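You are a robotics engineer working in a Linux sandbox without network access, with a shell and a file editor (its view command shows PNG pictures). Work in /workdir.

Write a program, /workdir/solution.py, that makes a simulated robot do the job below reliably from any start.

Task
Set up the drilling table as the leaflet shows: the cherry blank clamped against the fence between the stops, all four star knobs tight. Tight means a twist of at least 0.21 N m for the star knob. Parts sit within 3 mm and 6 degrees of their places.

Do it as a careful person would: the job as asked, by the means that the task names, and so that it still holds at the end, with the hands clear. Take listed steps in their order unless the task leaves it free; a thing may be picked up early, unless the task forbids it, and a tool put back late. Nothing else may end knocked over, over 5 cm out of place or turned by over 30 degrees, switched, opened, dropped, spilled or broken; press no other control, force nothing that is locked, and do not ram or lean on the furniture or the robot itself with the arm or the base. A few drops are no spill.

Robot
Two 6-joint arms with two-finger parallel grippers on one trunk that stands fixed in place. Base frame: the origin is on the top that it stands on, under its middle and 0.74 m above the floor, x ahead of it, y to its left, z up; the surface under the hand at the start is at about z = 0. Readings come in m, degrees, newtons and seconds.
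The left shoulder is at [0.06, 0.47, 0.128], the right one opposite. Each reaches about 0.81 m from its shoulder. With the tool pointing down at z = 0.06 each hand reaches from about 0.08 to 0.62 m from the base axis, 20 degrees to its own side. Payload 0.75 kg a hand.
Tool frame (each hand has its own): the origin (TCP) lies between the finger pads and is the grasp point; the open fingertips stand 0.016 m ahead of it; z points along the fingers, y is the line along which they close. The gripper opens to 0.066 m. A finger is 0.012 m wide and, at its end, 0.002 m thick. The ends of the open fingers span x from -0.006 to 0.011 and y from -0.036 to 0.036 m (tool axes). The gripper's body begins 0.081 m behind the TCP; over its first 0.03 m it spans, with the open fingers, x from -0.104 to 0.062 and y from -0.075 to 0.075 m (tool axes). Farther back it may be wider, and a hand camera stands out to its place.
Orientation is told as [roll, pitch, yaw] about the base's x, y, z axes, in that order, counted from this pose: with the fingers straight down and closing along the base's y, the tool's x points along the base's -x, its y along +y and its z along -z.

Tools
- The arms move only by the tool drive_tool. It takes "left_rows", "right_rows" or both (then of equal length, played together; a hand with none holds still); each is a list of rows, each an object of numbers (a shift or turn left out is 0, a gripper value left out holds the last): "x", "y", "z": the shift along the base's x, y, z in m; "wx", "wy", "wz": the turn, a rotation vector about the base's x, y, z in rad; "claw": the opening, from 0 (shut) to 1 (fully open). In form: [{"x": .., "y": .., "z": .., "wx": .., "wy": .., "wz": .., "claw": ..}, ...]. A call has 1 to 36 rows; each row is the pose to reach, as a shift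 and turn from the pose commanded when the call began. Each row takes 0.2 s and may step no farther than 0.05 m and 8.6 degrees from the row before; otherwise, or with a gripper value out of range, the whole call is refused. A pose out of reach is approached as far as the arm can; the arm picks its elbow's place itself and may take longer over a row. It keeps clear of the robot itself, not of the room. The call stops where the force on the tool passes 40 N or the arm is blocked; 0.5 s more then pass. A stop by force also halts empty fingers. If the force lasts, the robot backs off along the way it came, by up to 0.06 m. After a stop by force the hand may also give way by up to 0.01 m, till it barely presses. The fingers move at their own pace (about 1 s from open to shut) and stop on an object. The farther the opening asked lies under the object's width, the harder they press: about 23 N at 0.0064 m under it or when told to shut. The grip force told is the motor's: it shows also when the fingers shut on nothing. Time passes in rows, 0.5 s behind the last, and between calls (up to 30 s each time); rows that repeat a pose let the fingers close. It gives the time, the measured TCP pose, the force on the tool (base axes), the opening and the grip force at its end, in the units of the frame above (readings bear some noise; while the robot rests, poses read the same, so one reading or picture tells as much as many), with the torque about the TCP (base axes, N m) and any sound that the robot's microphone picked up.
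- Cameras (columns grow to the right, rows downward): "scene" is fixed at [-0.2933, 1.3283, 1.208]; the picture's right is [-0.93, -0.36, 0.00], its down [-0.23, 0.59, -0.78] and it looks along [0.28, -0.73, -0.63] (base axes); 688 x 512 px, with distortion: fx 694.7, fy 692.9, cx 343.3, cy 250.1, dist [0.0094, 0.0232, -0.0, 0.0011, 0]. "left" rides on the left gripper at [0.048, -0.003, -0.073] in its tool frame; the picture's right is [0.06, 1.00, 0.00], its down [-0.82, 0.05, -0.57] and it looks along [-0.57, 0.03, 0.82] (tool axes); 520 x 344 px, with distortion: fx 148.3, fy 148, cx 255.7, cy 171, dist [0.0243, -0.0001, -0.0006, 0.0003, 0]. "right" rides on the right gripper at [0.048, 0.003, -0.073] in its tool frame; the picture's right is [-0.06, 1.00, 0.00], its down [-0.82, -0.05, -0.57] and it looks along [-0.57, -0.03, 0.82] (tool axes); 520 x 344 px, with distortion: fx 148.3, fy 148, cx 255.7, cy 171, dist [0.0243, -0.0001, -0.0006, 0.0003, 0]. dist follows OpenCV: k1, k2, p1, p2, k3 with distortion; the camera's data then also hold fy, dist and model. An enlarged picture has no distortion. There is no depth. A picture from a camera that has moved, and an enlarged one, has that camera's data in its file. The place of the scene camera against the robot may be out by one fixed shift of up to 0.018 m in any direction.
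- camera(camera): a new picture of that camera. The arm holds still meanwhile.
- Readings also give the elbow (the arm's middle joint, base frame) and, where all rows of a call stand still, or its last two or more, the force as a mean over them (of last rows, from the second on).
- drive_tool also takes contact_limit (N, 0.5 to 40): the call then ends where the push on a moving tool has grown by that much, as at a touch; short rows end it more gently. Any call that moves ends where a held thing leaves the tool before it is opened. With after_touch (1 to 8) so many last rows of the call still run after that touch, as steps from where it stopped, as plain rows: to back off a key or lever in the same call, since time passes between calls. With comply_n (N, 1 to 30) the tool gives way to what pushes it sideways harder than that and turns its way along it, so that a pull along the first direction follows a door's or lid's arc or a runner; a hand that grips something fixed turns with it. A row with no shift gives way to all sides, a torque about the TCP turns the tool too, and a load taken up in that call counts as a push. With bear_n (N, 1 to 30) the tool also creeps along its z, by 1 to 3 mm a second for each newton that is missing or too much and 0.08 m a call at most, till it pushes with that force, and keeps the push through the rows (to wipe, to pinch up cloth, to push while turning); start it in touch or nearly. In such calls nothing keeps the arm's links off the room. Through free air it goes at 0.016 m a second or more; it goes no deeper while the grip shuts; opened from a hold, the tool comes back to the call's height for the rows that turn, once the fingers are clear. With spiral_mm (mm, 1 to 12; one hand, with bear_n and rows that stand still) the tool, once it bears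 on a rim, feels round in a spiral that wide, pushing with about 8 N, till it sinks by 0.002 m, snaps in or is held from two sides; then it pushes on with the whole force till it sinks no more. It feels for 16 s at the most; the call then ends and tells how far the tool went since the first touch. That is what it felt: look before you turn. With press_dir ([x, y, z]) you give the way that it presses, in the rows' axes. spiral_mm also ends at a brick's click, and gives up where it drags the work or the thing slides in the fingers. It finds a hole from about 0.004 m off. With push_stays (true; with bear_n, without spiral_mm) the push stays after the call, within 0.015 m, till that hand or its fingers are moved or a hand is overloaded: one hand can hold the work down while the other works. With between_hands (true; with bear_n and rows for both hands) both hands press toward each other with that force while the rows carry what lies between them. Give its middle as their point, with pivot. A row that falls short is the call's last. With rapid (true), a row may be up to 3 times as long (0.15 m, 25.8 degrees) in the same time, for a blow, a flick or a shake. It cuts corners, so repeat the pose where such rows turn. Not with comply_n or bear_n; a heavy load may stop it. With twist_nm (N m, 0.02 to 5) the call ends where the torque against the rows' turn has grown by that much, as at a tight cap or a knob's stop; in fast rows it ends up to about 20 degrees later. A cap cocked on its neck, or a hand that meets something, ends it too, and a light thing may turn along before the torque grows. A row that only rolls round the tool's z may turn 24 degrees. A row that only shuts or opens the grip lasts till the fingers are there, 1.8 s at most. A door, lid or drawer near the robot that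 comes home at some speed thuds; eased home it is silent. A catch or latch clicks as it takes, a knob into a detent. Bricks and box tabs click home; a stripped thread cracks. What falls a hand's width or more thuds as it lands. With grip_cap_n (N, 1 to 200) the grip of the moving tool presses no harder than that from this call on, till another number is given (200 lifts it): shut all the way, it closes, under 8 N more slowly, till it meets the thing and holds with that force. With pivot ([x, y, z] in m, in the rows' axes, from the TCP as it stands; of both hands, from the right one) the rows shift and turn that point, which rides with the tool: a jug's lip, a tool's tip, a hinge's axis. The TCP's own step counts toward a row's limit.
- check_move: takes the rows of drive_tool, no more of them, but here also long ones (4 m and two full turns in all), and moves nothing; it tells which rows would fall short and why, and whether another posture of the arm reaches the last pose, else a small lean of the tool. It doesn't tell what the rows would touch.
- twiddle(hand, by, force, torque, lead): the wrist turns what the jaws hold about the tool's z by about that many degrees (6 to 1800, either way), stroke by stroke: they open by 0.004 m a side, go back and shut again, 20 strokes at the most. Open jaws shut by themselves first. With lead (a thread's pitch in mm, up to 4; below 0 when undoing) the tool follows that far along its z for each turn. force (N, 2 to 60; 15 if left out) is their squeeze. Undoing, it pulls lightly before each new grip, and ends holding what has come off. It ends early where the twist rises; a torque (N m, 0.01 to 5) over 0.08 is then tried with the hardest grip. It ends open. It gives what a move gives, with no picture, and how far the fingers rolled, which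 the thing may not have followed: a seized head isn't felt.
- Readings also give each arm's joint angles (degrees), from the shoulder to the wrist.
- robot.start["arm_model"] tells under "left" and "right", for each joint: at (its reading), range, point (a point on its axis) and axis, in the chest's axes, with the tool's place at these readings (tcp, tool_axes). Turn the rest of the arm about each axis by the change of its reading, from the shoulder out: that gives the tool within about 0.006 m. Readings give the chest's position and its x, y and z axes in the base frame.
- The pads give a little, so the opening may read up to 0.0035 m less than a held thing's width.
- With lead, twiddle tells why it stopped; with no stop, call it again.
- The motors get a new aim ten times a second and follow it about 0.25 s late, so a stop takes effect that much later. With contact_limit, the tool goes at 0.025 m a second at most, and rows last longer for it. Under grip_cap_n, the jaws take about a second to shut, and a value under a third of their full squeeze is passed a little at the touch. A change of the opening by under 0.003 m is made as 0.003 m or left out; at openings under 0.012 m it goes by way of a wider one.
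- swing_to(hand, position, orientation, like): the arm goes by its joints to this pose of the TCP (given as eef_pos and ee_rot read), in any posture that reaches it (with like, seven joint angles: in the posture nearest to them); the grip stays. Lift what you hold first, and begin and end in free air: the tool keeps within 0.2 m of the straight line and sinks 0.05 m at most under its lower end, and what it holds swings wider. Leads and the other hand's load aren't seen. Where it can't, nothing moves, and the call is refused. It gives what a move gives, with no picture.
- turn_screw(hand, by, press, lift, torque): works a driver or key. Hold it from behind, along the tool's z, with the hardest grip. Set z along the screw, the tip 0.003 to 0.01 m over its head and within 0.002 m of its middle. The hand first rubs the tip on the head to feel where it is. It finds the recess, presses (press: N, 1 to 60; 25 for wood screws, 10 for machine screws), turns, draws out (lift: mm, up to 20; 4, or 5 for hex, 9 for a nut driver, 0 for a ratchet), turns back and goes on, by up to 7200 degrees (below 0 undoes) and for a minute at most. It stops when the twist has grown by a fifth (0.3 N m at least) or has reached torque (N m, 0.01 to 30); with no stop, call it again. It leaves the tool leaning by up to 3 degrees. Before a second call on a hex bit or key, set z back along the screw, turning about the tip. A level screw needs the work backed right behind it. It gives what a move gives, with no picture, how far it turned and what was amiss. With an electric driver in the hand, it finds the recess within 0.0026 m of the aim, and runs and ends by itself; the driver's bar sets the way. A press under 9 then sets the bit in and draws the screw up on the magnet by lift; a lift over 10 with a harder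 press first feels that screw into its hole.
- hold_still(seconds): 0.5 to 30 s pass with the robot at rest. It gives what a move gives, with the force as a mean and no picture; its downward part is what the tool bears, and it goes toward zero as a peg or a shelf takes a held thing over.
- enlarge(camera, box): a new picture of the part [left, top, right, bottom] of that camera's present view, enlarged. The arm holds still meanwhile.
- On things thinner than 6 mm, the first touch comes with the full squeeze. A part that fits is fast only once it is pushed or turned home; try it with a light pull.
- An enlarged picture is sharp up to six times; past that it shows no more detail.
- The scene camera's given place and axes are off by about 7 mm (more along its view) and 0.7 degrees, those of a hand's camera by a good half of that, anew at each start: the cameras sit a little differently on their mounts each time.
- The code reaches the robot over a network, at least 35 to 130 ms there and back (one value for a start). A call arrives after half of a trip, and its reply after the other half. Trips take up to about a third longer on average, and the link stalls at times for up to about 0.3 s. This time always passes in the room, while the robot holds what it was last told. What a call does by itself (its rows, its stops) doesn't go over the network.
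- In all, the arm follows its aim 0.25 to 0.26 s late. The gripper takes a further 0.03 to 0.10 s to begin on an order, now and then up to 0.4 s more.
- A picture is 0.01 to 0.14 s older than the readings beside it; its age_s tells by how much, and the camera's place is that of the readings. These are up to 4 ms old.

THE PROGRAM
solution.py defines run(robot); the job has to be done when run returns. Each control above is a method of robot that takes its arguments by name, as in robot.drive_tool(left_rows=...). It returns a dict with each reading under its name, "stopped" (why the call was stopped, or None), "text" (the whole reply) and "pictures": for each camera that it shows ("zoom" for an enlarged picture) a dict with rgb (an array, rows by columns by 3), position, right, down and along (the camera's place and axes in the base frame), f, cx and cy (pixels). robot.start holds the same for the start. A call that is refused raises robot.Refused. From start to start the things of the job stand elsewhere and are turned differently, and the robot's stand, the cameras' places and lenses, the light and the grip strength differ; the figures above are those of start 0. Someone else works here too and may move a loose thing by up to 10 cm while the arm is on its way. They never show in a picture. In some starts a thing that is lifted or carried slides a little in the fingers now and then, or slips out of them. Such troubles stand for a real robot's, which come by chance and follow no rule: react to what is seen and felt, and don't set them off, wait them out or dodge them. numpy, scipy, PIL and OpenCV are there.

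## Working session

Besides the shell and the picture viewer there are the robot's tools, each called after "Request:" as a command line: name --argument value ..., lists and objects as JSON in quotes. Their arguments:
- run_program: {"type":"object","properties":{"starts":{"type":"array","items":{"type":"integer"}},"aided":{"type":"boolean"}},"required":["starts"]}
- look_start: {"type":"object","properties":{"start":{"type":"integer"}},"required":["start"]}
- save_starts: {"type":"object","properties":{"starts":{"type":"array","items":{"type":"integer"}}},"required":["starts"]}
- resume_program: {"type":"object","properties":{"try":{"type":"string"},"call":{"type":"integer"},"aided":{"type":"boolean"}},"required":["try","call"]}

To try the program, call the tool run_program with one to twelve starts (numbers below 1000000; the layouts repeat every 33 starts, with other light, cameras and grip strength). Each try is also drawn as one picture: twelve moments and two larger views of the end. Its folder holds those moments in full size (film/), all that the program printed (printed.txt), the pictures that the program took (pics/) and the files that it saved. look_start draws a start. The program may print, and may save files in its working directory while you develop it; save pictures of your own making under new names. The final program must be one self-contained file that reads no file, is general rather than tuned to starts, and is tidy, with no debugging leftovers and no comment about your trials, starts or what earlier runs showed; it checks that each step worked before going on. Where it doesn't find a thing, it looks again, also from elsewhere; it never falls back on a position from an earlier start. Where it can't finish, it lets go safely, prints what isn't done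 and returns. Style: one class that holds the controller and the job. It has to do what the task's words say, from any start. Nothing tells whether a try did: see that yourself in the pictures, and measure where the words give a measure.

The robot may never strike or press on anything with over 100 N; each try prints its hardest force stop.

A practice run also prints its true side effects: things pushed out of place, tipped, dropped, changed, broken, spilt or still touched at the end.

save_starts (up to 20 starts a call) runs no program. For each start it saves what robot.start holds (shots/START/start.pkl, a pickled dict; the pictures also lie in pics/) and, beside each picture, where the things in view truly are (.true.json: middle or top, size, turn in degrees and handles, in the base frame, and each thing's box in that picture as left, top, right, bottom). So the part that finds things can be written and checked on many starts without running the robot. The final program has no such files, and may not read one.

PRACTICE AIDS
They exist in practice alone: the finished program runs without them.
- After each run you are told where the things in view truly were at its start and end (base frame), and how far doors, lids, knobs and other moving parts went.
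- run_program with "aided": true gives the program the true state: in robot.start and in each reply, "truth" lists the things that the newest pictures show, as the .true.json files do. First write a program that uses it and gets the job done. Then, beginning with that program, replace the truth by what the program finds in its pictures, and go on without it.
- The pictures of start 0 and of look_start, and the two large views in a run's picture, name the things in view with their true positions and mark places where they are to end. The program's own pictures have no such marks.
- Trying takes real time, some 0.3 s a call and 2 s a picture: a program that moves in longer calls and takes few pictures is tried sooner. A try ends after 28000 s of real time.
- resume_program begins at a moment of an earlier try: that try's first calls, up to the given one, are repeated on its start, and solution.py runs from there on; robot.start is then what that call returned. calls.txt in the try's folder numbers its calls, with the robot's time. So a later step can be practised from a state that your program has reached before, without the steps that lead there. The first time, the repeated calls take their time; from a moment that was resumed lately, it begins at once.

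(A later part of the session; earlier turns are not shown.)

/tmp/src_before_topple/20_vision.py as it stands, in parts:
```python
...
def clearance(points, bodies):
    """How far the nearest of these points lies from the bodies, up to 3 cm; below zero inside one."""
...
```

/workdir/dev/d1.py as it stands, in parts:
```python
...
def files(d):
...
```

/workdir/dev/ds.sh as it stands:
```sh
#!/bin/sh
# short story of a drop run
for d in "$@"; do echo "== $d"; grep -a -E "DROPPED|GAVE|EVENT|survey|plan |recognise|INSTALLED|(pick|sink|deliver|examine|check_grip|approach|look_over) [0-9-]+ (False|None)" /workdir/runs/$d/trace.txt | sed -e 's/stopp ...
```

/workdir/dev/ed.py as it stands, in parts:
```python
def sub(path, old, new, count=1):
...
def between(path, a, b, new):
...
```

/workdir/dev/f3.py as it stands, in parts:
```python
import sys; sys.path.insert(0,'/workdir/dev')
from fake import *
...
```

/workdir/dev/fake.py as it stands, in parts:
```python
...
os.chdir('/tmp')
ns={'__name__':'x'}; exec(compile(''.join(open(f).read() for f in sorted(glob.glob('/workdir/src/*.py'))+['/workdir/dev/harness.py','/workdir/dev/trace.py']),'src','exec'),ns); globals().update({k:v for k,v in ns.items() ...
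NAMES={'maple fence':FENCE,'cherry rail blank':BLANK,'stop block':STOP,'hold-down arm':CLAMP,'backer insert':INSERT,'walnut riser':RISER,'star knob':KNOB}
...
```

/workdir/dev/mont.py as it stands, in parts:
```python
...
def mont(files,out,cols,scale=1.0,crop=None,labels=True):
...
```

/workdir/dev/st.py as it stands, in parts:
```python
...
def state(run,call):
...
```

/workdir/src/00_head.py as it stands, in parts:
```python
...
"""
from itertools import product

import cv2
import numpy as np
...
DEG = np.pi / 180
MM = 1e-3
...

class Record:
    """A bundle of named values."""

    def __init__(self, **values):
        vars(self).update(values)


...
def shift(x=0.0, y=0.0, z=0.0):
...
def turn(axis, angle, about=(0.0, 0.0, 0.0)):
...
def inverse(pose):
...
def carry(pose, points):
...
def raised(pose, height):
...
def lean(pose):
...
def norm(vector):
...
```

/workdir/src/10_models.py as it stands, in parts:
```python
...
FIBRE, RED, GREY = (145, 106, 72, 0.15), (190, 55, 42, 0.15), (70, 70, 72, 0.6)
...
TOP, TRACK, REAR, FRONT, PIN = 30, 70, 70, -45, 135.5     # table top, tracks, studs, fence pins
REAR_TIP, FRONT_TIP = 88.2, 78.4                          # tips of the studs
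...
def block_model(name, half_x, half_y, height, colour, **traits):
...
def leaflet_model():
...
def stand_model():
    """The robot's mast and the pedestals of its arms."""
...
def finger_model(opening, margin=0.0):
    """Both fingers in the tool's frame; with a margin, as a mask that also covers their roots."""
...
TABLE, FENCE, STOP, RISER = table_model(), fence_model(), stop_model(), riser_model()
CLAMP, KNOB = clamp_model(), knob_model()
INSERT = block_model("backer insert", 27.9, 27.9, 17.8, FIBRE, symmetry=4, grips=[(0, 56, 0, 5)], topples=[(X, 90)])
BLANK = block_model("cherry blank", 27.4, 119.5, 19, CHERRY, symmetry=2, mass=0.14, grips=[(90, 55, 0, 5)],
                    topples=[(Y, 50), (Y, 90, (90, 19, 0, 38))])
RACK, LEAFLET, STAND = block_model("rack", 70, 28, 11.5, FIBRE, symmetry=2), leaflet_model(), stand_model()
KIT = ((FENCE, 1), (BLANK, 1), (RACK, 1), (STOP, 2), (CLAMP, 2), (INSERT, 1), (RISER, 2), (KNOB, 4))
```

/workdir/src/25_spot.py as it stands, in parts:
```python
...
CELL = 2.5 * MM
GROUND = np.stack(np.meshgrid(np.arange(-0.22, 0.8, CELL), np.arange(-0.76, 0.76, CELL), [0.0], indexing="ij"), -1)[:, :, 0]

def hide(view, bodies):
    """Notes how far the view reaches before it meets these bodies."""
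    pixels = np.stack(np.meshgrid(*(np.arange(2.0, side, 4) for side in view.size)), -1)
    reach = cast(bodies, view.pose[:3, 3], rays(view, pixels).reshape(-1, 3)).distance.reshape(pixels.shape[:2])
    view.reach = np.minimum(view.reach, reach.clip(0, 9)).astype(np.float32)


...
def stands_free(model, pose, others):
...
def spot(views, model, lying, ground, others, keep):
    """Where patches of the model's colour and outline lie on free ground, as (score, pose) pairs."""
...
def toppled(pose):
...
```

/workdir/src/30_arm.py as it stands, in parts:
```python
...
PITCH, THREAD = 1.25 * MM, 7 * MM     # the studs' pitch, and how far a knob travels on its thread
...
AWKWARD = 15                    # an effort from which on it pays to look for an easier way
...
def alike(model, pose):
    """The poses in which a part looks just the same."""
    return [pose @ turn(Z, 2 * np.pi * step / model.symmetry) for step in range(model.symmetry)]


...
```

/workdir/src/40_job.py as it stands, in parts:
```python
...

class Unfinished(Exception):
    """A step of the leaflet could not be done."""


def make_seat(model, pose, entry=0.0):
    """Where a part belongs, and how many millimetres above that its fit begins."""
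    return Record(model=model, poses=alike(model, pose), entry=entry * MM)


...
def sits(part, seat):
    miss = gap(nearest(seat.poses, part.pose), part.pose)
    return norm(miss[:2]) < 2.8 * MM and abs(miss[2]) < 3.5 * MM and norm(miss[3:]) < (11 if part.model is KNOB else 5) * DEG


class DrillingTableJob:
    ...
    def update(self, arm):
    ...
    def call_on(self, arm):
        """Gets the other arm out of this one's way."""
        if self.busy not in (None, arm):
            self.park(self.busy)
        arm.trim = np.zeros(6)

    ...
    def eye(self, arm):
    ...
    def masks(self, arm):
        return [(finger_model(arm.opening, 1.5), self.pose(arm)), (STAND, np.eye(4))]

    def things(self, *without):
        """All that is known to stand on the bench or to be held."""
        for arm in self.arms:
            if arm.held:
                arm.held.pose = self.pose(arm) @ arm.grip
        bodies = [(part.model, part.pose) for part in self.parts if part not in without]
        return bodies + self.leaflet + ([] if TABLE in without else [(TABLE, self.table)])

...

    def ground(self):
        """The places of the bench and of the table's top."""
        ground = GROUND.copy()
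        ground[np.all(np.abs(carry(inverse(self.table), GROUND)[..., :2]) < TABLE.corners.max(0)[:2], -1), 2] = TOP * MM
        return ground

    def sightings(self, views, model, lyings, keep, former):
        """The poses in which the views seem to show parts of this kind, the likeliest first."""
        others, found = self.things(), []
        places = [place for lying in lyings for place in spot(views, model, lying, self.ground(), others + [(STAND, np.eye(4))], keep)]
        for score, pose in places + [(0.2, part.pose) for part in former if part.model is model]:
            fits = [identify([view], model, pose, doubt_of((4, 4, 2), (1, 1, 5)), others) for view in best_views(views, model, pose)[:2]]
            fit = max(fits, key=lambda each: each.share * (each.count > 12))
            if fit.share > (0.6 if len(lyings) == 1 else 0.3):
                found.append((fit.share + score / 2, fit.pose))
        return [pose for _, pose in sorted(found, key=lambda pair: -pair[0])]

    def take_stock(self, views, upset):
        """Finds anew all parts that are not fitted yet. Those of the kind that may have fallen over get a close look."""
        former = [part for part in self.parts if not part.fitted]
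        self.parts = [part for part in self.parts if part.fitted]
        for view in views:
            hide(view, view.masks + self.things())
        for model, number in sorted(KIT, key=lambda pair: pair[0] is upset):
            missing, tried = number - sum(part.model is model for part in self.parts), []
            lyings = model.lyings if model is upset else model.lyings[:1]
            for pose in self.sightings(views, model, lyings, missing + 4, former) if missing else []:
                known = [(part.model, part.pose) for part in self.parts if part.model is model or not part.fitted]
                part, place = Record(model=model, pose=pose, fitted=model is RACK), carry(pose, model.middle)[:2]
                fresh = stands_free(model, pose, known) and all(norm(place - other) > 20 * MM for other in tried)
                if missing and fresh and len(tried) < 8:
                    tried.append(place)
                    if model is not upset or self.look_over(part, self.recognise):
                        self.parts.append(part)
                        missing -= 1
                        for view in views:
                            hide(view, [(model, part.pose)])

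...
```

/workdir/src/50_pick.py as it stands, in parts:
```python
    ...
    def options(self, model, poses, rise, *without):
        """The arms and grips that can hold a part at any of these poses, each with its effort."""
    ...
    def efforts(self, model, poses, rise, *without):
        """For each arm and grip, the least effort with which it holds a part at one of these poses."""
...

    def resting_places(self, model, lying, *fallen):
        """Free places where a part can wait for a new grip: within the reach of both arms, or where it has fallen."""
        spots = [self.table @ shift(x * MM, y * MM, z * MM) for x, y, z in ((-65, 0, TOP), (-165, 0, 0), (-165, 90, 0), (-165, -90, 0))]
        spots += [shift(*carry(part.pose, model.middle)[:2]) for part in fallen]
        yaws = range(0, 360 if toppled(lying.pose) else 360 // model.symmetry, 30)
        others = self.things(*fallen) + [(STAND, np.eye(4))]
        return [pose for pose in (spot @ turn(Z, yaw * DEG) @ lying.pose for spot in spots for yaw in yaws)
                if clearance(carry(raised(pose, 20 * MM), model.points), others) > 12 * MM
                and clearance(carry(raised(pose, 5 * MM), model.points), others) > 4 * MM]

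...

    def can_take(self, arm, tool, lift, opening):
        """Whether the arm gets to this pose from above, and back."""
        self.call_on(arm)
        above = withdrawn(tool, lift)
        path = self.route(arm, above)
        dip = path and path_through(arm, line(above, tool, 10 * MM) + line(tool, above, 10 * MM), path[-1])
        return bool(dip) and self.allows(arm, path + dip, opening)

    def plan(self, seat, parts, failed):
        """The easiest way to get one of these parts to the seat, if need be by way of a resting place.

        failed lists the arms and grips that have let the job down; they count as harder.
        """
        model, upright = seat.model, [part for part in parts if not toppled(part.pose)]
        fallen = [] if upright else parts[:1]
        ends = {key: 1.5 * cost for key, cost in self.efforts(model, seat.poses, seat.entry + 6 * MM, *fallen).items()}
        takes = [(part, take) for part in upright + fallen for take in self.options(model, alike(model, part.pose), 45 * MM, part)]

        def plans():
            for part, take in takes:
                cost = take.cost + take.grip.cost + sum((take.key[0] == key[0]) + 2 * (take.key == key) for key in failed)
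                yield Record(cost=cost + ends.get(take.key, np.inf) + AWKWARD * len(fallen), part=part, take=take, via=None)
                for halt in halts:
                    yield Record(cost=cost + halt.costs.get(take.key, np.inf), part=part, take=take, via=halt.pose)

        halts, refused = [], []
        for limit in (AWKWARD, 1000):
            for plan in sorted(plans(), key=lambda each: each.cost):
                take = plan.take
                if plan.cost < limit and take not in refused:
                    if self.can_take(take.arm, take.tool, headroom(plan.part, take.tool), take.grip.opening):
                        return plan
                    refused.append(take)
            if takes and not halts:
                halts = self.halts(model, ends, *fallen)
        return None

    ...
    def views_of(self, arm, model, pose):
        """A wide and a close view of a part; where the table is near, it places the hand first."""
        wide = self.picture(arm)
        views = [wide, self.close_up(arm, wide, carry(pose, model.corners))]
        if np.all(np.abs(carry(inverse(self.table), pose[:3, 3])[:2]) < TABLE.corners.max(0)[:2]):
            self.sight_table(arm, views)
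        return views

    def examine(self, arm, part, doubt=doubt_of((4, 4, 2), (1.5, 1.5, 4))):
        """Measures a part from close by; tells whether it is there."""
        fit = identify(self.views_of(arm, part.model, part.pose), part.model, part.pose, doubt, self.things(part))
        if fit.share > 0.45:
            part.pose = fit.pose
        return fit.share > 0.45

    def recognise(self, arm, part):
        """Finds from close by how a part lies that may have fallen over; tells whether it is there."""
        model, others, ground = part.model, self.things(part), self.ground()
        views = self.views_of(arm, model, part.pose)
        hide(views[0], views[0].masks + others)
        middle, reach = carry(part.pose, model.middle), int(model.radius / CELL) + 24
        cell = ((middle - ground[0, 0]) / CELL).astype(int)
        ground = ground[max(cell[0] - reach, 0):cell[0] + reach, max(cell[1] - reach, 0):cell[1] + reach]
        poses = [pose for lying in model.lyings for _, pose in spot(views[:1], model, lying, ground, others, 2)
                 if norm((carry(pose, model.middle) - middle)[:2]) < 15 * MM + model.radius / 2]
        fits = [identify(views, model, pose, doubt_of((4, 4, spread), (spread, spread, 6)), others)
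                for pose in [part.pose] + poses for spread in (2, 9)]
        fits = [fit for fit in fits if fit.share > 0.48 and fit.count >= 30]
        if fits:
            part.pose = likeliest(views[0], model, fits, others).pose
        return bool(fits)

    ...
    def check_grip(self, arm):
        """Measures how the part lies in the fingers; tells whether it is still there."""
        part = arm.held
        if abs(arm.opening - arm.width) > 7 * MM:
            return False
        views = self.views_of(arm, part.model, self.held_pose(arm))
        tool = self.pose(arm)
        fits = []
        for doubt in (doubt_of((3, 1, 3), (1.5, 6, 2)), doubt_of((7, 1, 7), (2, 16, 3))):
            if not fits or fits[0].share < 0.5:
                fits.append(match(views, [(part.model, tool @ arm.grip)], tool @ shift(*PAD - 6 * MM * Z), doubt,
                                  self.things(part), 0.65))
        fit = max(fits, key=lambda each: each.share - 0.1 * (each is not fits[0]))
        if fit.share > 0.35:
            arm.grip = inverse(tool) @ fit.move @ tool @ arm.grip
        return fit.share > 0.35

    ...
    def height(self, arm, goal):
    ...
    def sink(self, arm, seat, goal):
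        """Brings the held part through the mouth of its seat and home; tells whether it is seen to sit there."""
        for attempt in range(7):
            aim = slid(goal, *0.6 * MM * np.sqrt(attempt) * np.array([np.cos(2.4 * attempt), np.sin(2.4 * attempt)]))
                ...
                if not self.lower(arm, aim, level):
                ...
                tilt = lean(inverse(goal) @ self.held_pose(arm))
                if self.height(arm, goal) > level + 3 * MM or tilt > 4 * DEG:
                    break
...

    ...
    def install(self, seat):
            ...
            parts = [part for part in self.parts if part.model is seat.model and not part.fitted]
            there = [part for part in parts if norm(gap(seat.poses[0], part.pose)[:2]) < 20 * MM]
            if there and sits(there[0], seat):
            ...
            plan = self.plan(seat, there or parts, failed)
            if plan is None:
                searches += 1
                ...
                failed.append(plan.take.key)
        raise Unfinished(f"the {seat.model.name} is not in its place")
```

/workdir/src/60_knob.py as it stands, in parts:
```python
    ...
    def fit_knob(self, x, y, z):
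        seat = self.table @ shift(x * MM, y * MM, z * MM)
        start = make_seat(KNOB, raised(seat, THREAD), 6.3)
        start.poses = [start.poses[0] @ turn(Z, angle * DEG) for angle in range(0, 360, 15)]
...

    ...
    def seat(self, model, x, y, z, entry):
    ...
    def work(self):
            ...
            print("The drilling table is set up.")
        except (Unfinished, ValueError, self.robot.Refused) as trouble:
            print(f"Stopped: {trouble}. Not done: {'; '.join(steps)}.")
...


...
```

```bash
cd /workdir; cp -r src dev/src_032; cat > /tmp/e.py <<'EOF'
import sys; sys.path.insert(0,'/workdir/dev')
from ed import *
sub('40_job.py','''def make_seat(model, pose, entry=0.0):
    """Where a part belongs, and how many millimetres above that its fit begins."""
    return Record(model=model, poses=alike(model, pose), entry=entry * MM)''','''def make_seat(model, pose, entry=0.0, slack=3.0):
    """Where a part belongs, how many millimetres above that its fit begins, and up to how many it is home."""
    return Record(model=model, poses=alike(model, pose), entry=entry * MM, slack=slack * MM)''')
sub('40_job.py','''    return norm(miss[:2]) < 2.8 * MM and abs(miss[2]) < 3.5 * MM and norm(miss[3:]) < (11 if part.model is KNOB else 5) * DEG''',
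'''    skew = (11 if part.model is KNOB else 5) * DEG
    return norm(miss[:2]) < 2.8 * MM and abs(miss[2]) < 1.2 * seat.slack and norm(miss[3:]) < skew''')
sub('50_pick.py','if self.height(arm, goal) > level + 3 * MM or','if self.height(arm, goal) > level + seat.slack or')
sub('60_knob.py','raised(seat, THREAD), 6.3)','raised(seat, THREAD), entry=6.3, slack=4.3)')
sub('50_pick.py','''        if fit.share > 0.45:
            part.pose = fit.pose
        return fit.share > 0.45''','''        if fit.share > 0.4:
            part.pose = fit.pose
        return fit.share > 0.4''')
sub('50_pick.py','''        if fit.share > 0.35:
            arm.grip = inverse(tool) @ fit.move @ tool @ arm.grip
        return fit.share > 0.35''','''        if fit.share > 0.2:
            arm.grip = inverse(tool) @ fit.move @ tool @ arm.grip
        return fit.share > 0.2''')
sub('30_arm.py','''    """The poses in which a part looks just the same."""
    return [pose @ turn(Z, 2 * np.pi * step / model.symmetry) for step in range(model.symmetry)]''','''    """The poses in which a part looks just the same. Of a plain block that has fallen over, either face may be the top."""
    poses = [pose @ turn(Z, 2 * np.pi * step / model.symmetry) for step in range(model.symmetry)]
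    if len(model.solids) == 1 and toppled(pose):
        poses += [each @ turn(Y, np.pi, model.middle) for each in poses]
    return poses''')
between('50_pick.py','    def resting_places(','    def can_take(','''    def resting_places(self, model, lying, *taken):
        """Free places where a part can wait for a new grip: within the reach of both arms, or where it has fallen."""
        spots = [self.table @ shift(-165 * MM, y * MM) for y in (0, 90, -90)]
        if model is not FENCE and not toppled(lying.pose):
            spots.insert(0, self.table @ shift(-65 * MM, 0, TOP * MM))
        spots += [shift(*carry(part.pose, model.middle)[:2]) for part in taken if toppled(part.pose)]
        yaws = range(0, 360 if toppled(lying.pose) else 360 // model.symmetry, 30)
        others = self.things(*taken) + [(STAND, np.eye(4))]
        return [pose for pose in (spot @ turn(Z, yaw * DEG) @ lying.pose for spot in spots for yaw in yaws)
                if clearance(carry(raised(pose, 20 * MM), model.points), others) > 12 * MM
                and clearance(carry(raised(pose, 5 * MM), model.points), others) > 4 * MM]

    def halts(self, model, ends, *taken):
        """Resting places, each with the effort from there to the seat for every grip that brings the part there.

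        A fallen part may rest in any of its ways to lie, and goes on from each to a better one.
        """
        found, ahead = [], ends
        for lying in model.lyings if any(toppled(part.pose) for part in taken) else model.lyings[:1]:
            for pose in self.resting_places(model, lying, *taken):
                rests = self.efforts(model, alike(model, pose), 45 * MM, *taken)
                onward = 6 + min((rests[key] + ahead[key] for key in rests if key in ahead), default=np.inf)
                found.append(Record(pose=pose, costs={key: cost + onward for key, cost in rests.items()}))
            ahead = {key: cost + AWKWARD for key, cost in ends.items()}
            for halt in found:
                ahead.update({key: cost for key, cost in halt.costs.items() if cost < ahead.get(key, np.inf)})
        return found

''')
between('50_pick.py','        model, upright = seat.model,','        def plans():','''        model, parts = seat.model, [part for part in parts if not toppled(part.pose)] or parts[:1]
        taken = parts if len(parts) == 1 else []     # a part that is sure to be taken is in the way of nothing
        ends = {key: 1.5 * cost for key, cost in self.efforts(model, seat.poses, seat.entry + 6 * MM, *taken).items()}
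        takes = [(part, take) for part in parts for take in self.options(model, alike(model, part.pose), 45 * MM, part)]

''')
sub('50_pick.py','''                yield Record(cost=cost + ends.get(take.key, np.inf) + AWKWARD * len(fallen), part=part, take=take, via=None)''',
'''                direct = ends.get(take.key, np.inf) + AWKWARD * toppled(part.pose)
                yield Record(cost=cost + direct, part=part, take=take, via=None)''')
sub('50_pick.py','halts = self.halts(model, ends, *fallen)','halts = self.halts(model, ends, *taken)')
sub('50_pick.py','''        if np.all(np.abs(carry(inverse(self.table), pose[:3, 3])[:2]) < TABLE.corners.max(0)[:2]):''','''        if self.over_table(pose[:3, 3]):''')
sub('40_job.py','''    def ground(self):
        """The places of the bench and of the table's top."""
        ground = GROUND.copy()
        ground[np.all(np.abs(carry(inverse(self.table), GROUND)[..., :2]) < TABLE.corners.max(0)[:2], -1), 2] = TOP * MM
        return ground
''','''    def over_table(self, places):
        return np.all(np.abs(carry(inverse(self.table), places)[..., :2]) < TABLE.corners.max(0)[:2], -1)

    def ground(self):
        """The places of the bench and of the table's top."""
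        return GROUND + self.over_table(GROUND)[..., None] * TOP * MM * Z

    def is_new(self, part, pose):
        """Whether a part seen at this pose is none of the others."""
        others = [other for other in self.parts if other is not part and (other.model is part.model or not other.fitted)]
        return stands_free(part.model, pose, [(other.model, other.pose) for other in others])
''')
sub('40_job.py','''                known = [(part.model, part.pose) for part in self.parts if part.model is model or not part.fitted]
''','')
sub('40_job.py','fresh = stands_free(model, pose, known) and','fresh = self.is_new(part, pose) and')
sub('50_pick.py','if fit.share > 0.48 and fit.count >= 30]','if fit.share > 0.48 and fit.count >= 30 and self.is_new(part, fit.pose)]')
between('50_pick.py','            there = [part for part in parts if','            if plan is None:','''            for part in parts:
                if sits(part, seat):
                    part.fitted = True
                    return part
            on_table = [part for part in parts if self.over_table(carry(part.pose, part.model.middle))]
            plan = self.plan(seat, on_table or parts, failed)
''')
EOF
python3 /tmp/e.py && ./mk.sh x11 && cat dev/pl.sh dev/f3.py && sh dev/ds.sh 032_start9 032_start4 | grep -a -B3 -A3 "none" | head -60
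```

```text
#!/bin/sh
# offline planning statistics
cd /workdir; for n in "$@"; do python3 dev/fake.py $n; grep -a -E "plan |False" /tmp/trace.txt | grep -v twist | grep -v follow | awk '/plan/{s=""; for(i=3;i<=NF;i++){ if($i=="cost"){s=$(i-1)":"$(i+1)substr($(i+2),1,1)} if($i=="slant"){s=s"/"$(i+1)} if($i=="via"&&$(i+1)!="None"){s=s"*"}} printf "%s ", s; next} {printf "[%s] ", $0} END{print ""}'; done
import sys; sys.path.insert(0,'/workdir/dev')
from fake import *
def run_one(n,seed):
    rng=np.random.default_rng(seed); f,job=make(n); job.prepare=lambda:None
    def recognise(arm,part):
        m=part.model
        if m in (FENCE,BLANK) and lean(part.pose)<60*DEG:
            c=carry(part.pose,m.middle); y=part.pose[:2,1]; part.pose=flat(*c[:2],np.arctan2(y[1],y[0])-np.pi/2,round(carry(part.pose,m.corners)[:,2].min()/.03)*.03)
        return True
    job.recognise=recognise; job.screw=lambda *a:True
    i0=job.install; p0=job.plan; steps=[]
    def plan(*a):
        t=time.process_time(); r=p0(*a)
        steps.append('none' if r is None else '%s%.0f(%.0f>%s)%.0fs'%(r.take.arm.name[0],r.cost,180-lean(r.take.tool)/DEG,'seat' if r.via is None else '%.0f'%(lean(r.via)/DEG),time.process_time()-t)); return r
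    job.plan=plan
    def install(seat):
        m=seat.model; parts=[p for p in job.parts if p.model is m and not p.fitted]; part=parts[0]; hidden=parts[1:]
        ly=[l for l in m.lyings[1:] if m is KNOB or abs(np.sin(2*lean(l.pose)))<.1]; l=ly[rng.integers(len(ly))]
        for _ in range(1000):
            arm=job.arms[rng.integers(2)]; b=-arm.side*rng.uniform(-10,95)*DEG; xy=carry(flat(*arm.shoulder[:2],b),(rng.uniform(.25,.5),0,0))[:2]
            pose=flat(*xy,rng.uniform(0,6.3))@l.pose
            if norm(xy)>.15 and clearance(carry(raised(pose,3*MM),m.points),job.things(part)+[(STAND,np.eye(4))])>8*MM: break
        part.pose=pose; del steps[:]
        for p in hidden: p.fitted=True
        try: r=i0(seat)
        except Unfinished: r=part; part.pose=seat.poses[0]; part.fitted=True; steps.append('FAILED')
        for p in hidden: p.fitted=False
        print(n,m.name.split()[-1],'%.0f'%(lean(l.pose)/DEG),l.pose[2,:2].round(),(xy/MM).round(),' '.join(steps),flush=True); return r
    job.install=install; job.work()
for n in sys.argv[1:]: run_one(int(n),int(n))
DROPPED 755 walnut riser [ 524. -237.  142.]
survey 758-798 riser@112
deliver 742-798 False
plan 799-798 none
survey 799-839 riser@112
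plan 840-839 none
survey 840-880 riser@112
plan 881-880 none
survey 881-921 riser@112
plan 922-921 none
GAVE UP the walnut riser is not in its place
plan 922-922 hold-down arm cost 3.5 right at [379 -415 18] slant 1 via None
EVENT 934 right None thud [] held hold-down arm 380.6 -412.6 151.2 1
--
DROPPED 95 backer insert [439. 342. 150.]
survey 98-140 insert@89
deliver 83-140 False
plan 141-140 none
survey 141-184 insert@82
plan 185-184 none
survey 185-225 insert@93
plan 226-225 none
survey 226-269 insert@98
plan 270-269 none
GAVE UP the backer insert is not in its place
plan 270-271 maple fence cost 8.6 left at [200 68 37] slant 24 via None
DROPPED 284 maple fence [220.  59. 163.]
```

```bash
cd /workdir; cat > dev/g5.py <<'EOF'
import sys; sys.path.insert(0,'/workdir/dev')
from st import *
import time
for run,call,seat in (('032_start4',140,(INSERT,20,0,TOP-18,18)),('032_start9',798,(RISER,FRONT,70,TOP-5,FRONT_TIP-TOP+5)),('032_start2',494,(FENCE,REAR,0,TOP,REAR_TIP-TOP))):
    job=state(run,call); seat=job.seat(*seat); job.can_take=lambda *a:True
    parts=[p for p in job.parts if p.model is seat.model and not p.fitted]
    for p in parts: print(p.model.name,(carry(p.pose,p.model.middle)/MM).round(),p.pose[:3,2].round(2),p.pose[:3,0].round(2),len(job.options(p.model,alike(p.model,p.pose),45*MM,p)))
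    t=time.time(); r=job.plan(seat,parts,[])
    print(run,r and (r.cost,r.take.arm.name,180-lean(r.take.tool)/DEG,None if r.via is None else (r.via[:3,3].round(3),lean(r.via)/DEG)),time.time()-t)
EOF
python3 dev/g5.py; grep -a -i -A3 "riser" runs/032_start9/*.txt | grep -a -v trace | head -20; ls runs/032_start9
```

```text
backer insert [ 302. -197.   12.] [ 0.02 -1.    0.01] [1.   0.02 0.08] 0
032_start4 None 0.15105891227722168
walnut riser [ 512. -206.   30.] [-0.9   0.23 -0.38] [-0.11 -0.94 -0.31] 0
032_start9 None 0.2596855163574219
maple fence [309.  48.  63.] [-0.02 -0.02  1.  ] [0.01 1.   0.02] 48
032_start2 (np.float64(7.62204179002539), 'left', np.float64(25.205012767401087), None) 0.21646547317504883
runs/032_start9/printed.txt:GAVE UP the walnut riser is not in its place
runs/032_start9/printed.txt-GAVE UP the hold-down arm is not in its place
runs/032_start9/printed.txt-The drilling table is set up.
runs/032_start9/printed.txt-cpu 780 calls 1840
--
--
--
--
--
--
--
--
--
--
--
--
--
--
--
calls.txt
film
film.png
log.pkl
pics
printed.txt
snaps.z
solution.py
trace.txt
```

```bash
cd /workdir; cat > dev/g6.py <<'EOF'
import sys; sys.path.insert(0,'/workdir/dev')
from d2 import *
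for run,n0,n1,word in (('032_start4',98,269,'insert'),('032_start9',758,798,'riser')):
    log,F=files('/workdir/runs/'+run); seen=set()
    for n in range(n0,n1+1):
        tr=log[n][2].get('truth') or []
        for t in (tr if isinstance(tr,list) else [x for v in tr.values() for x in v]):
            if (word in t['name'] or 'rack' in t['name']) and (t['name'],tuple(np.round(t['centre'],2))) not in seen:
                seen.add((t['name'],tuple(np.round(t['centre'],2)))); print(run,n,{k:v for k,v in t.items() if k!='box'})
    job=state(run,n1); print([(p.model.name[-5:],(carry(p.pose,p.model.middle)/MM).round().tolist()) for p in job.parts if not p.fitted or p.model is RACK])
    cams=[n for n in range(n0,n0+43) if log[n][0]=='enlarge']; print(cams)
    mont([F[m] for n in cams for m in (n-1,n)][:4],'/workdir/v/m_%s.png'%word,4,0.7,labels=False)
cv2.imwrite('/workdir/v/m1.png',np.vstack([cv2.resize(cv2.imread('/workdir/v/m_%s.png'%w),(1456,241)) for w in ('insert','riser')]))
EOF
python3 dev/g6.py
```

```text
032_start4 98 {'name': 'backer insert', 'centre': [0.428, 0.342, 0.028], 'size': [0.056, 0.056, 0.018], 'yaw': -78.0, 'tilt': 0, 'foot_top_z': [0.019, 0.037]}
[('rack', [278.0, -182.0, 5.0]), ('fence', [201.0, 72.0, 29.0]), ('blank', [357.0, 328.0, 12.0]), ('block', [182.0, 307.0, 28.0]), ('block', [508.0, 516.0, 29.0]), ('n arm', [79.0, -117.0, 6.0]), ('n arm', [479.0, -171.0, 7.0]), ('riser', [245.0, -392.0, 15.0]), ('riser', [429.0, -374.0, 16.0]), (' knob', [420.0, -278.0, 12.0]), (' knob', [363.0, -375.0, 13.0]), (' knob', [209.0, -329.0, 11.0]), (' knob', [140.0, -186.0, 13.0])]
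[137, 140]
032_start9 758 {'name': 'walnut riser', 'centre': [0.514, -0.21, 0.03], 'size': [0.038, 0.04, 0.03], 'yaw': -151.0, 'tilt': 112, 'foot_top_z': [0.001, 0.058]}
032_start9 758 {'name': 'walnut riser', 'centre': [0.35, -0.11, 0.04], 'size': [0.038, 0.04, 0.03], 'yaw': 90.0, 'tilt': 0, 'foot_top_z': [0.025, 0.055]}
[('rack', [281.0, -279.0, 5.0]), ('n arm', [488.0, -365.0, 5.0]), ('n arm', [378.0, -424.0, 6.0]), (' knob', [233.0, -471.0, 11.0]), (' knob', [308.0, -355.0, 10.0]), ('riser', [512.0, -206.0, 30.0])]
[798]
```

View /workdir/v/m1.png

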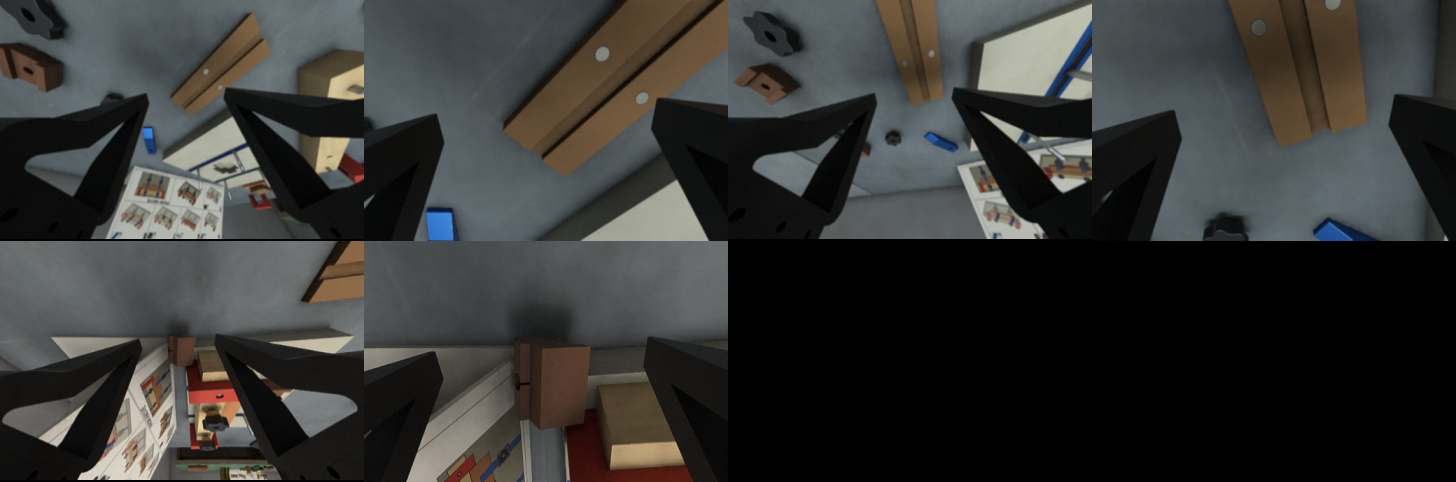

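```bash
cd /workdir; cat > /tmp/e.py <<'EOF'
import sys,re,glob; sys.path.insert(0,'/workdir/dev')
from ed import *
between('40_job.py','    def over_table(','    def sightings(','''    def is_new(self, part, pose):
        """Whether a part seen at this pose is none of the others."""
        others = [(other.model, other.pose) for other in self.parts
                  if other is not part and (among(other.model, (part.model, RACK)) or not other.fitted)]
        return stands_free(part.model, pose, others)

''')
sub('25_spot.py','''def hide(view, bodies):''','''def covers(model, pose, places):
    """Which of these places lie under or over a level, oblong thing."""
    return np.all(np.abs(carry(inverse(pose), places)[..., :2]) < model.corners.max(0)[:2], -1)


def ground_with(bodies):
    """The places of the bench, raised to the tops of those bodies on which a part can lie."""
    tops = [covers(model, pose, GROUND) * (pose[2, 3] + model.top * MM) for model, pose in bodies
            if among(model, (TABLE, FENCE, BLANK)) and not toppled(pose)]
    return GROUND + np.max(tops, 0)[..., None] * Z


def hide(view, bodies):''')
sub('40_job.py','''        places = [place for lying in lyings for place in spot(views, model, lying, self.ground(), others + [(STAND, np.eye(4))], keep)]
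''','''        ground = ground_with(others if len(lyings) > 1 else [(TABLE, self.table)])
        places = [place for lying in lyings for place in spot(views, model, lying, ground, others + ROBOT, keep)]
''')
sub('50_pick.py','''        model, others, ground = part.model, self.things(part), self.ground()
''','''        model, others = part.model, self.things(part)
''')
sub('50_pick.py','''        cell = ((middle - ground[0, 0]) / CELL).astype(int)
        ground = ground[max(''','''        cell = ((middle - GROUND[0, 0]) / CELL).astype(int)
        ground = ground_with(others)[max(''')
sub('50_pick.py','self.over_table(pose[:3, 3])','covers(TABLE, self.table, pose[:3, 3])')
sub('50_pick.py','self.over_table(carry(part.pose, part.model.middle))','covers(TABLE, self.table, carry(part.pose, part.model.middle))')
sub('10_models.py','''RACK, LEAFLET, STAND = block_model("rack", 70, 28, 11.5, FIBRE, symmetry=2), leaflet_model(), stand_model()
''','''RACK, LEAFLET = block_model("rack", 70, 28, 11.5, FIBRE, symmetry=2), leaflet_model()
ROBOT = [(stand_model(), np.eye(4))]
''')
for f in glob.glob('/workdir/src/*.py'):
    s=open(f).read(); s=s.replace('[(STAND, np.eye(4))]','ROBOT').replace('Unfinished(f"','RuntimeError(f"').replace('raise Unfinished(','raise RuntimeError(').replace('(Unfinished, ValueError','(RuntimeError, ValueError'); open(f,'w').write(s)
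sub('40_job.py','''[(finger_model(arm.opening, 1.5), self.pose(arm)), (STAND, np.eye(4))]''','''[(finger_model(arm.opening, 1.5), self.pose(arm))] + ROBOT''')
sub('40_job.py','''class Unfinished(Exception):
    """A step of the leaflet could not be done."""


''','')
sub('00_head.py','''class Record:
    """A bundle of named values."""

    def __init__(self, **values):
        vars(self).update(values)
''','''def among(record, records):
    """Whether this very record is one of these."""
    return any(record is each for each in records)
''')
sub('00_head.py','from itertools import product\n','from itertools import product\nfrom types import SimpleNamespace as Record\n')
sub('40_job.py','if self.busy not in (None, arm):','if self.busy and self.busy is not arm:')
sub('40_job.py','if part not in without]','if not among(part, without)]')
sub('40_job.py','[] if TABLE in without else','[] if among(TABLE, without) else')
sub('50_pick.py','take not in refused','not among(take, refused)')
EOF
python3 /tmp/e.py; grep -n "STAND\|Unfinished" src/*; grep -n -E " (not )?in \(?[a-zA-Z_.]+[,):]| == |!= |\.index\(|\.remove\(|\.count\(" src/* | grep -v " for " | head -30; awk 'length>120' src/* | wc -l; awk 'length>130' src/* | wc -l;  grep -n "STAND\|Unfinished\|Record" dev/harness.py dev/trace.py dev/fake.py dev/x11.py dev/f3.py dev/d8.py dev/d5.py dev/resume.py dev/u.py
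```

```text
src/00_head.py:5:themselves. Poses are 4 x 4 matrices; lengths are in metres, except in the models' drawings.
src/20_vision.py:11:    if "dist" in picture:
src/20_vision.py:63:            reach = -(piece.planes[:, :3] @ start + piece.planes[:, 3]) / np.where(rate == 0, 1e-12, rate)
src/25_spot.py:64:    top = outside == 0
src/30_arm.py:201:    if len(model.solids) == 1 and toppled(pose):
src/40_job.py:74:        if "twist_nm" in options:     # a stop by torque takes its axis from the first row, which has to be a plain turn
src/40_job.py:317:            if fit.share > (0.6 if len(lyings) == 1 else 0.3):
src/50_pick.py:59:        taken = parts if len(parts) == 1 else []     # a part that is sure to be taken is in the way of nothing
src/60_knob.py:15:                    if swing and swing % 30 == 0 and worst < np.inf:
src/60_knob.py:84:        if cost == np.inf or not self.travel(arm, raised(behind, 30 * MM), opening=opening):
32
6
dev/harness.py:5:def _models(): return {k:v for k,v in globals().items() if isinstance(v,Record) and hasattr(v,'solids')}
dev/harness.py:7:    ids={id(v):k for k,v in dict(_models(),Record=Record).items()}; f=io.BytesIO(); p=pickle.Pickler(f); p.persistent_id=lambda o:ids.get(id(o))
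dev/harness.py:10:    job=object.__new__(DrillingTableJob); u=pickle.Unpickler(io.BytesIO(zlib.decompress(base64.b64decode(STATE)))); u.persistent_load=dict(_models(),Record=Record).get
dev/harness.py:32:    except Exception as e: print(type(e).__name__,e) if isinstance(e,Unfinished) else traceback.print_exc()
dev/fake.py:49:            job.parts.append(Record(model=m,pose=flat(c[0],c[1],yaw)@shift(*-m.middle*(1,1,0)),fitted=False))
dev/fake.py:52:    ns['match']=lambda *a,**k:Record(move=np.eye(4),share=.9,count=100,doubt=np.eye(6))
dev/fake.py:53:    ns['identify']=lambda v,m,p,*a:Record(pose=p,share=.9)
dev/x11.py:21:        except Unfinished as e:
dev/x11.py:25:            part=Record(model=seat.model,pose=seat.poses[0],fitted=True); job.parts=[p for p in job.parts if p not in loose[:1]]+[part]; return part
dev/f3.py:22:            if norm(xy)>.15 and clearance(carry(raised(pose,3*MM),m.points),job.things(part)+[(STAND,np.eye(4))])>8*MM: break
dev/f3.py:26:        except Unfinished: r=part; part.pose=seat.poses[0]; part.fitted=True; steps.append('FAILED')
dev/d5.py:12:            part=Record(model=model,pose=flat(*t['centre'][:2],rng.uniform(0,6))@model.lyings[0].pose,fitted=False); t0=time.time()
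```

```bash
cd /workdir; sed -i '1a Unfinished=RuntimeError; STAND=ROBOT[0][0]' dev/harness.py; head -4 dev/harness.py; sed -i 's/if p not in loose\[:1\]/if not among(p,loose[:1])/' dev/x11.py; awk 'length>120 {print FILENAME":"FNR": "$0}' src/*
```

```text
Unfinished=RuntimeError; STAND=ROBOT[0][0]

# ---- development harness
src/10_models.py:100:                    box((pocket[0], recess[0]), notch, (0, TOP), BEIGE), box((recess[1], pocket[1]), notch, (0, TOP), BEIGE),
src/10_models.py:119:     solids = [box(xs, both(165), (10, 45), MAPLE)] + [box(xs, (side * 15, side * 165), (0, 10), MAPLE) for side in (-1, 1)]
src/10_models.py:130:                       holes=[(0, 0, 4.8, 45, 58)], name="stop block", symmetry=2, colour=RED, top=58, grips=[(0, 30, 0, 48)],
src/10_models.py:146:     solids = [solid([(x, y, z) for x, z in profile for y in both(half)], BLUE) for profile, half in ((body, 11), (nose, 10.3))]
src/10_models.py:149:                       topples=[(Y, -90), (X, 90, (0, 16, 0, 6), (180, 16, 0, 6)), (X, -90, (0, 16, 0, 6), (180, 16, 0, 6)),
src/10_models.py:158:     return make_model(lobes + [rod(0, 0, 10.3, (0, 9.2), BRASS)], lines, holes=[(0, 0, 3.5, 0, 9), (0, 0, 4.8, 9, 21.2)],
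src/10_models.py:185:         corners = [near, near_out, far, place(-2.2, 2.1, 16.1), back, place(-26.3, 24.9, -52), shoulder, place(18.1, 5, -36)]
src/10_models.py:187:             root = [place(x, y, z) for x, z in ((18, -31), (28, -42), (28, -60), (-27, -52), (0, -80), (-27, -80)) for y in (4, 36)]
src/20_vision.py:190:     across, down = (np.einsum("hnc,nc->hn", sample(cv2.Sobel(smooth, cv2.CV_32F, *way, scale=blur / 8), pixels), edges.contrast)
src/25_spot.py:6: GROUND = np.stack(np.meshgrid(np.arange(-0.22, 0.8, CELL), np.arange(-0.76, 0.76, CELL), [0.0], indexing="ij"), -1)[:, :, 0]
src/25_spot.py:84:             like[window] += shown * (knob_likeness(colours, upright) if model is KNOB else likeness(model.colour, colours))
src/25_spot.py:93:         scores.append((on_top / np.maximum(top_shown, 0.4) - on_band / np.maximum(band_shown, 0.4)) * top_shown.clip(0) ** 0.5)
src/25_spot.py:102:         scores[np.linalg.norm(ground - ground[cell], axis=2) < (max(25 * MM, 0.8 * model.radius) if free else 10 * MM)] = 0
src/25_spot.py:138:     misses = [np.abs(likeness(hue, each.colour.reshape(80, 80, 3)) - seen)[inside(view, pixels)].sum() / area for each in drawn]
src/30_arm.py:107:     load = (arm.held.model.mass if arm.held else 0) * np.array([0, upper_arm + forearm + hand, forearm + hand, 0, hand, 0])
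src/30_arm.py:199:     """The poses in which a part looks just the same. Of a plain block that has fallen over, either face may be the top."""
src/30_arm.py:207:     """The tool moved up by this much along the faces that it grips; beside one of the robot's posts, along its fingers."""
src/30_arm.py:229:     return slant / (10 * DEG) + abs(joints[5]) / (120 * DEG) + max(1 - spare / (20 * DEG), 0) + np.sum(strains.clip(0) ** 2)
src/40_job.py:182:                    for start in search(wide, fingers, tool, doubt_of(spread, 0.3), keep=5)), key=lambda each: each.share)
src/40_job.py:208:             miss = to_vector(inverse(self.pose(arm) @ from_vector(arm.errors[6:12])) @ seen) + rates @ (arm.errors - start)
src/40_job.py:216:         """Places the hand and its views by the edges of the table and of what is fast on it; tells whether that worked."""
src/40_job.py:240:             places = [place for z in np.arange(-45, 46, 15) for place in spot([view], TABLE, TABLE.lyings[0], GROUND + z * MM * Z, [], 2)]
src/40_job.py:242:                     for _, spotted in sorted(places, key=lambda pair: -pair[0])[:4] for pose in ways_to_lie(TABLE, spotted)]
src/40_job.py:291:         for bearing, reach, tilt in ((5, 0.27, -28), (60, 0.27, -28), (110, 0.27, -28), (78, 0.40, -15), (40, 0.40, -15),
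src/40_job.py:315:             fits = [identify([view], model, pose, doubt_of((4, 4, 2), (1, 1, 5)), others) for view in best_views(views, model, pose)[:2]]
src/40_job.py:322:         """Finds anew all parts that are not fitted yet. Those of the kind that may have fallen over get a close look."""
src/50_pick.py:65:                 cost = take.cost + take.grip.cost + sum((take.key[0] == key[0]) + 2 * (take.key == key) for key in failed)
src/50_pick.py:128:                         ways.append((effort(arm, tool, 0, points, others) + 40 * (height + back) + 2 * (arm is not self.busy), arm, tool))
src/50_pick.py:194:         goal = min(seat.poses, key=lambda pose: effort(arm, pose @ inverse(arm.grip), seat.entry + 6 * MM, points, others))
src/50_pick.py:224:             poses.append(slid(centre, *swell * np.array([size * np.cos(angle), size * np.sin(angle), twist * np.sin(1.6 * angle)])))
src/60_knob.py:41:             tools = [turn(Z, angle, middle) @ stroke.tool for angle in np.linspace(now, start, int(abs(start - now) / (7.5 * DEG)) + 2)]
src/60_knob.py:157:         self.examine(self.busy, self.fitted(FENCE)[0], doubt_of((0.6, 0.6, 0.02), (0.01, 0.01, 0.4)))     # its play on the studs
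```

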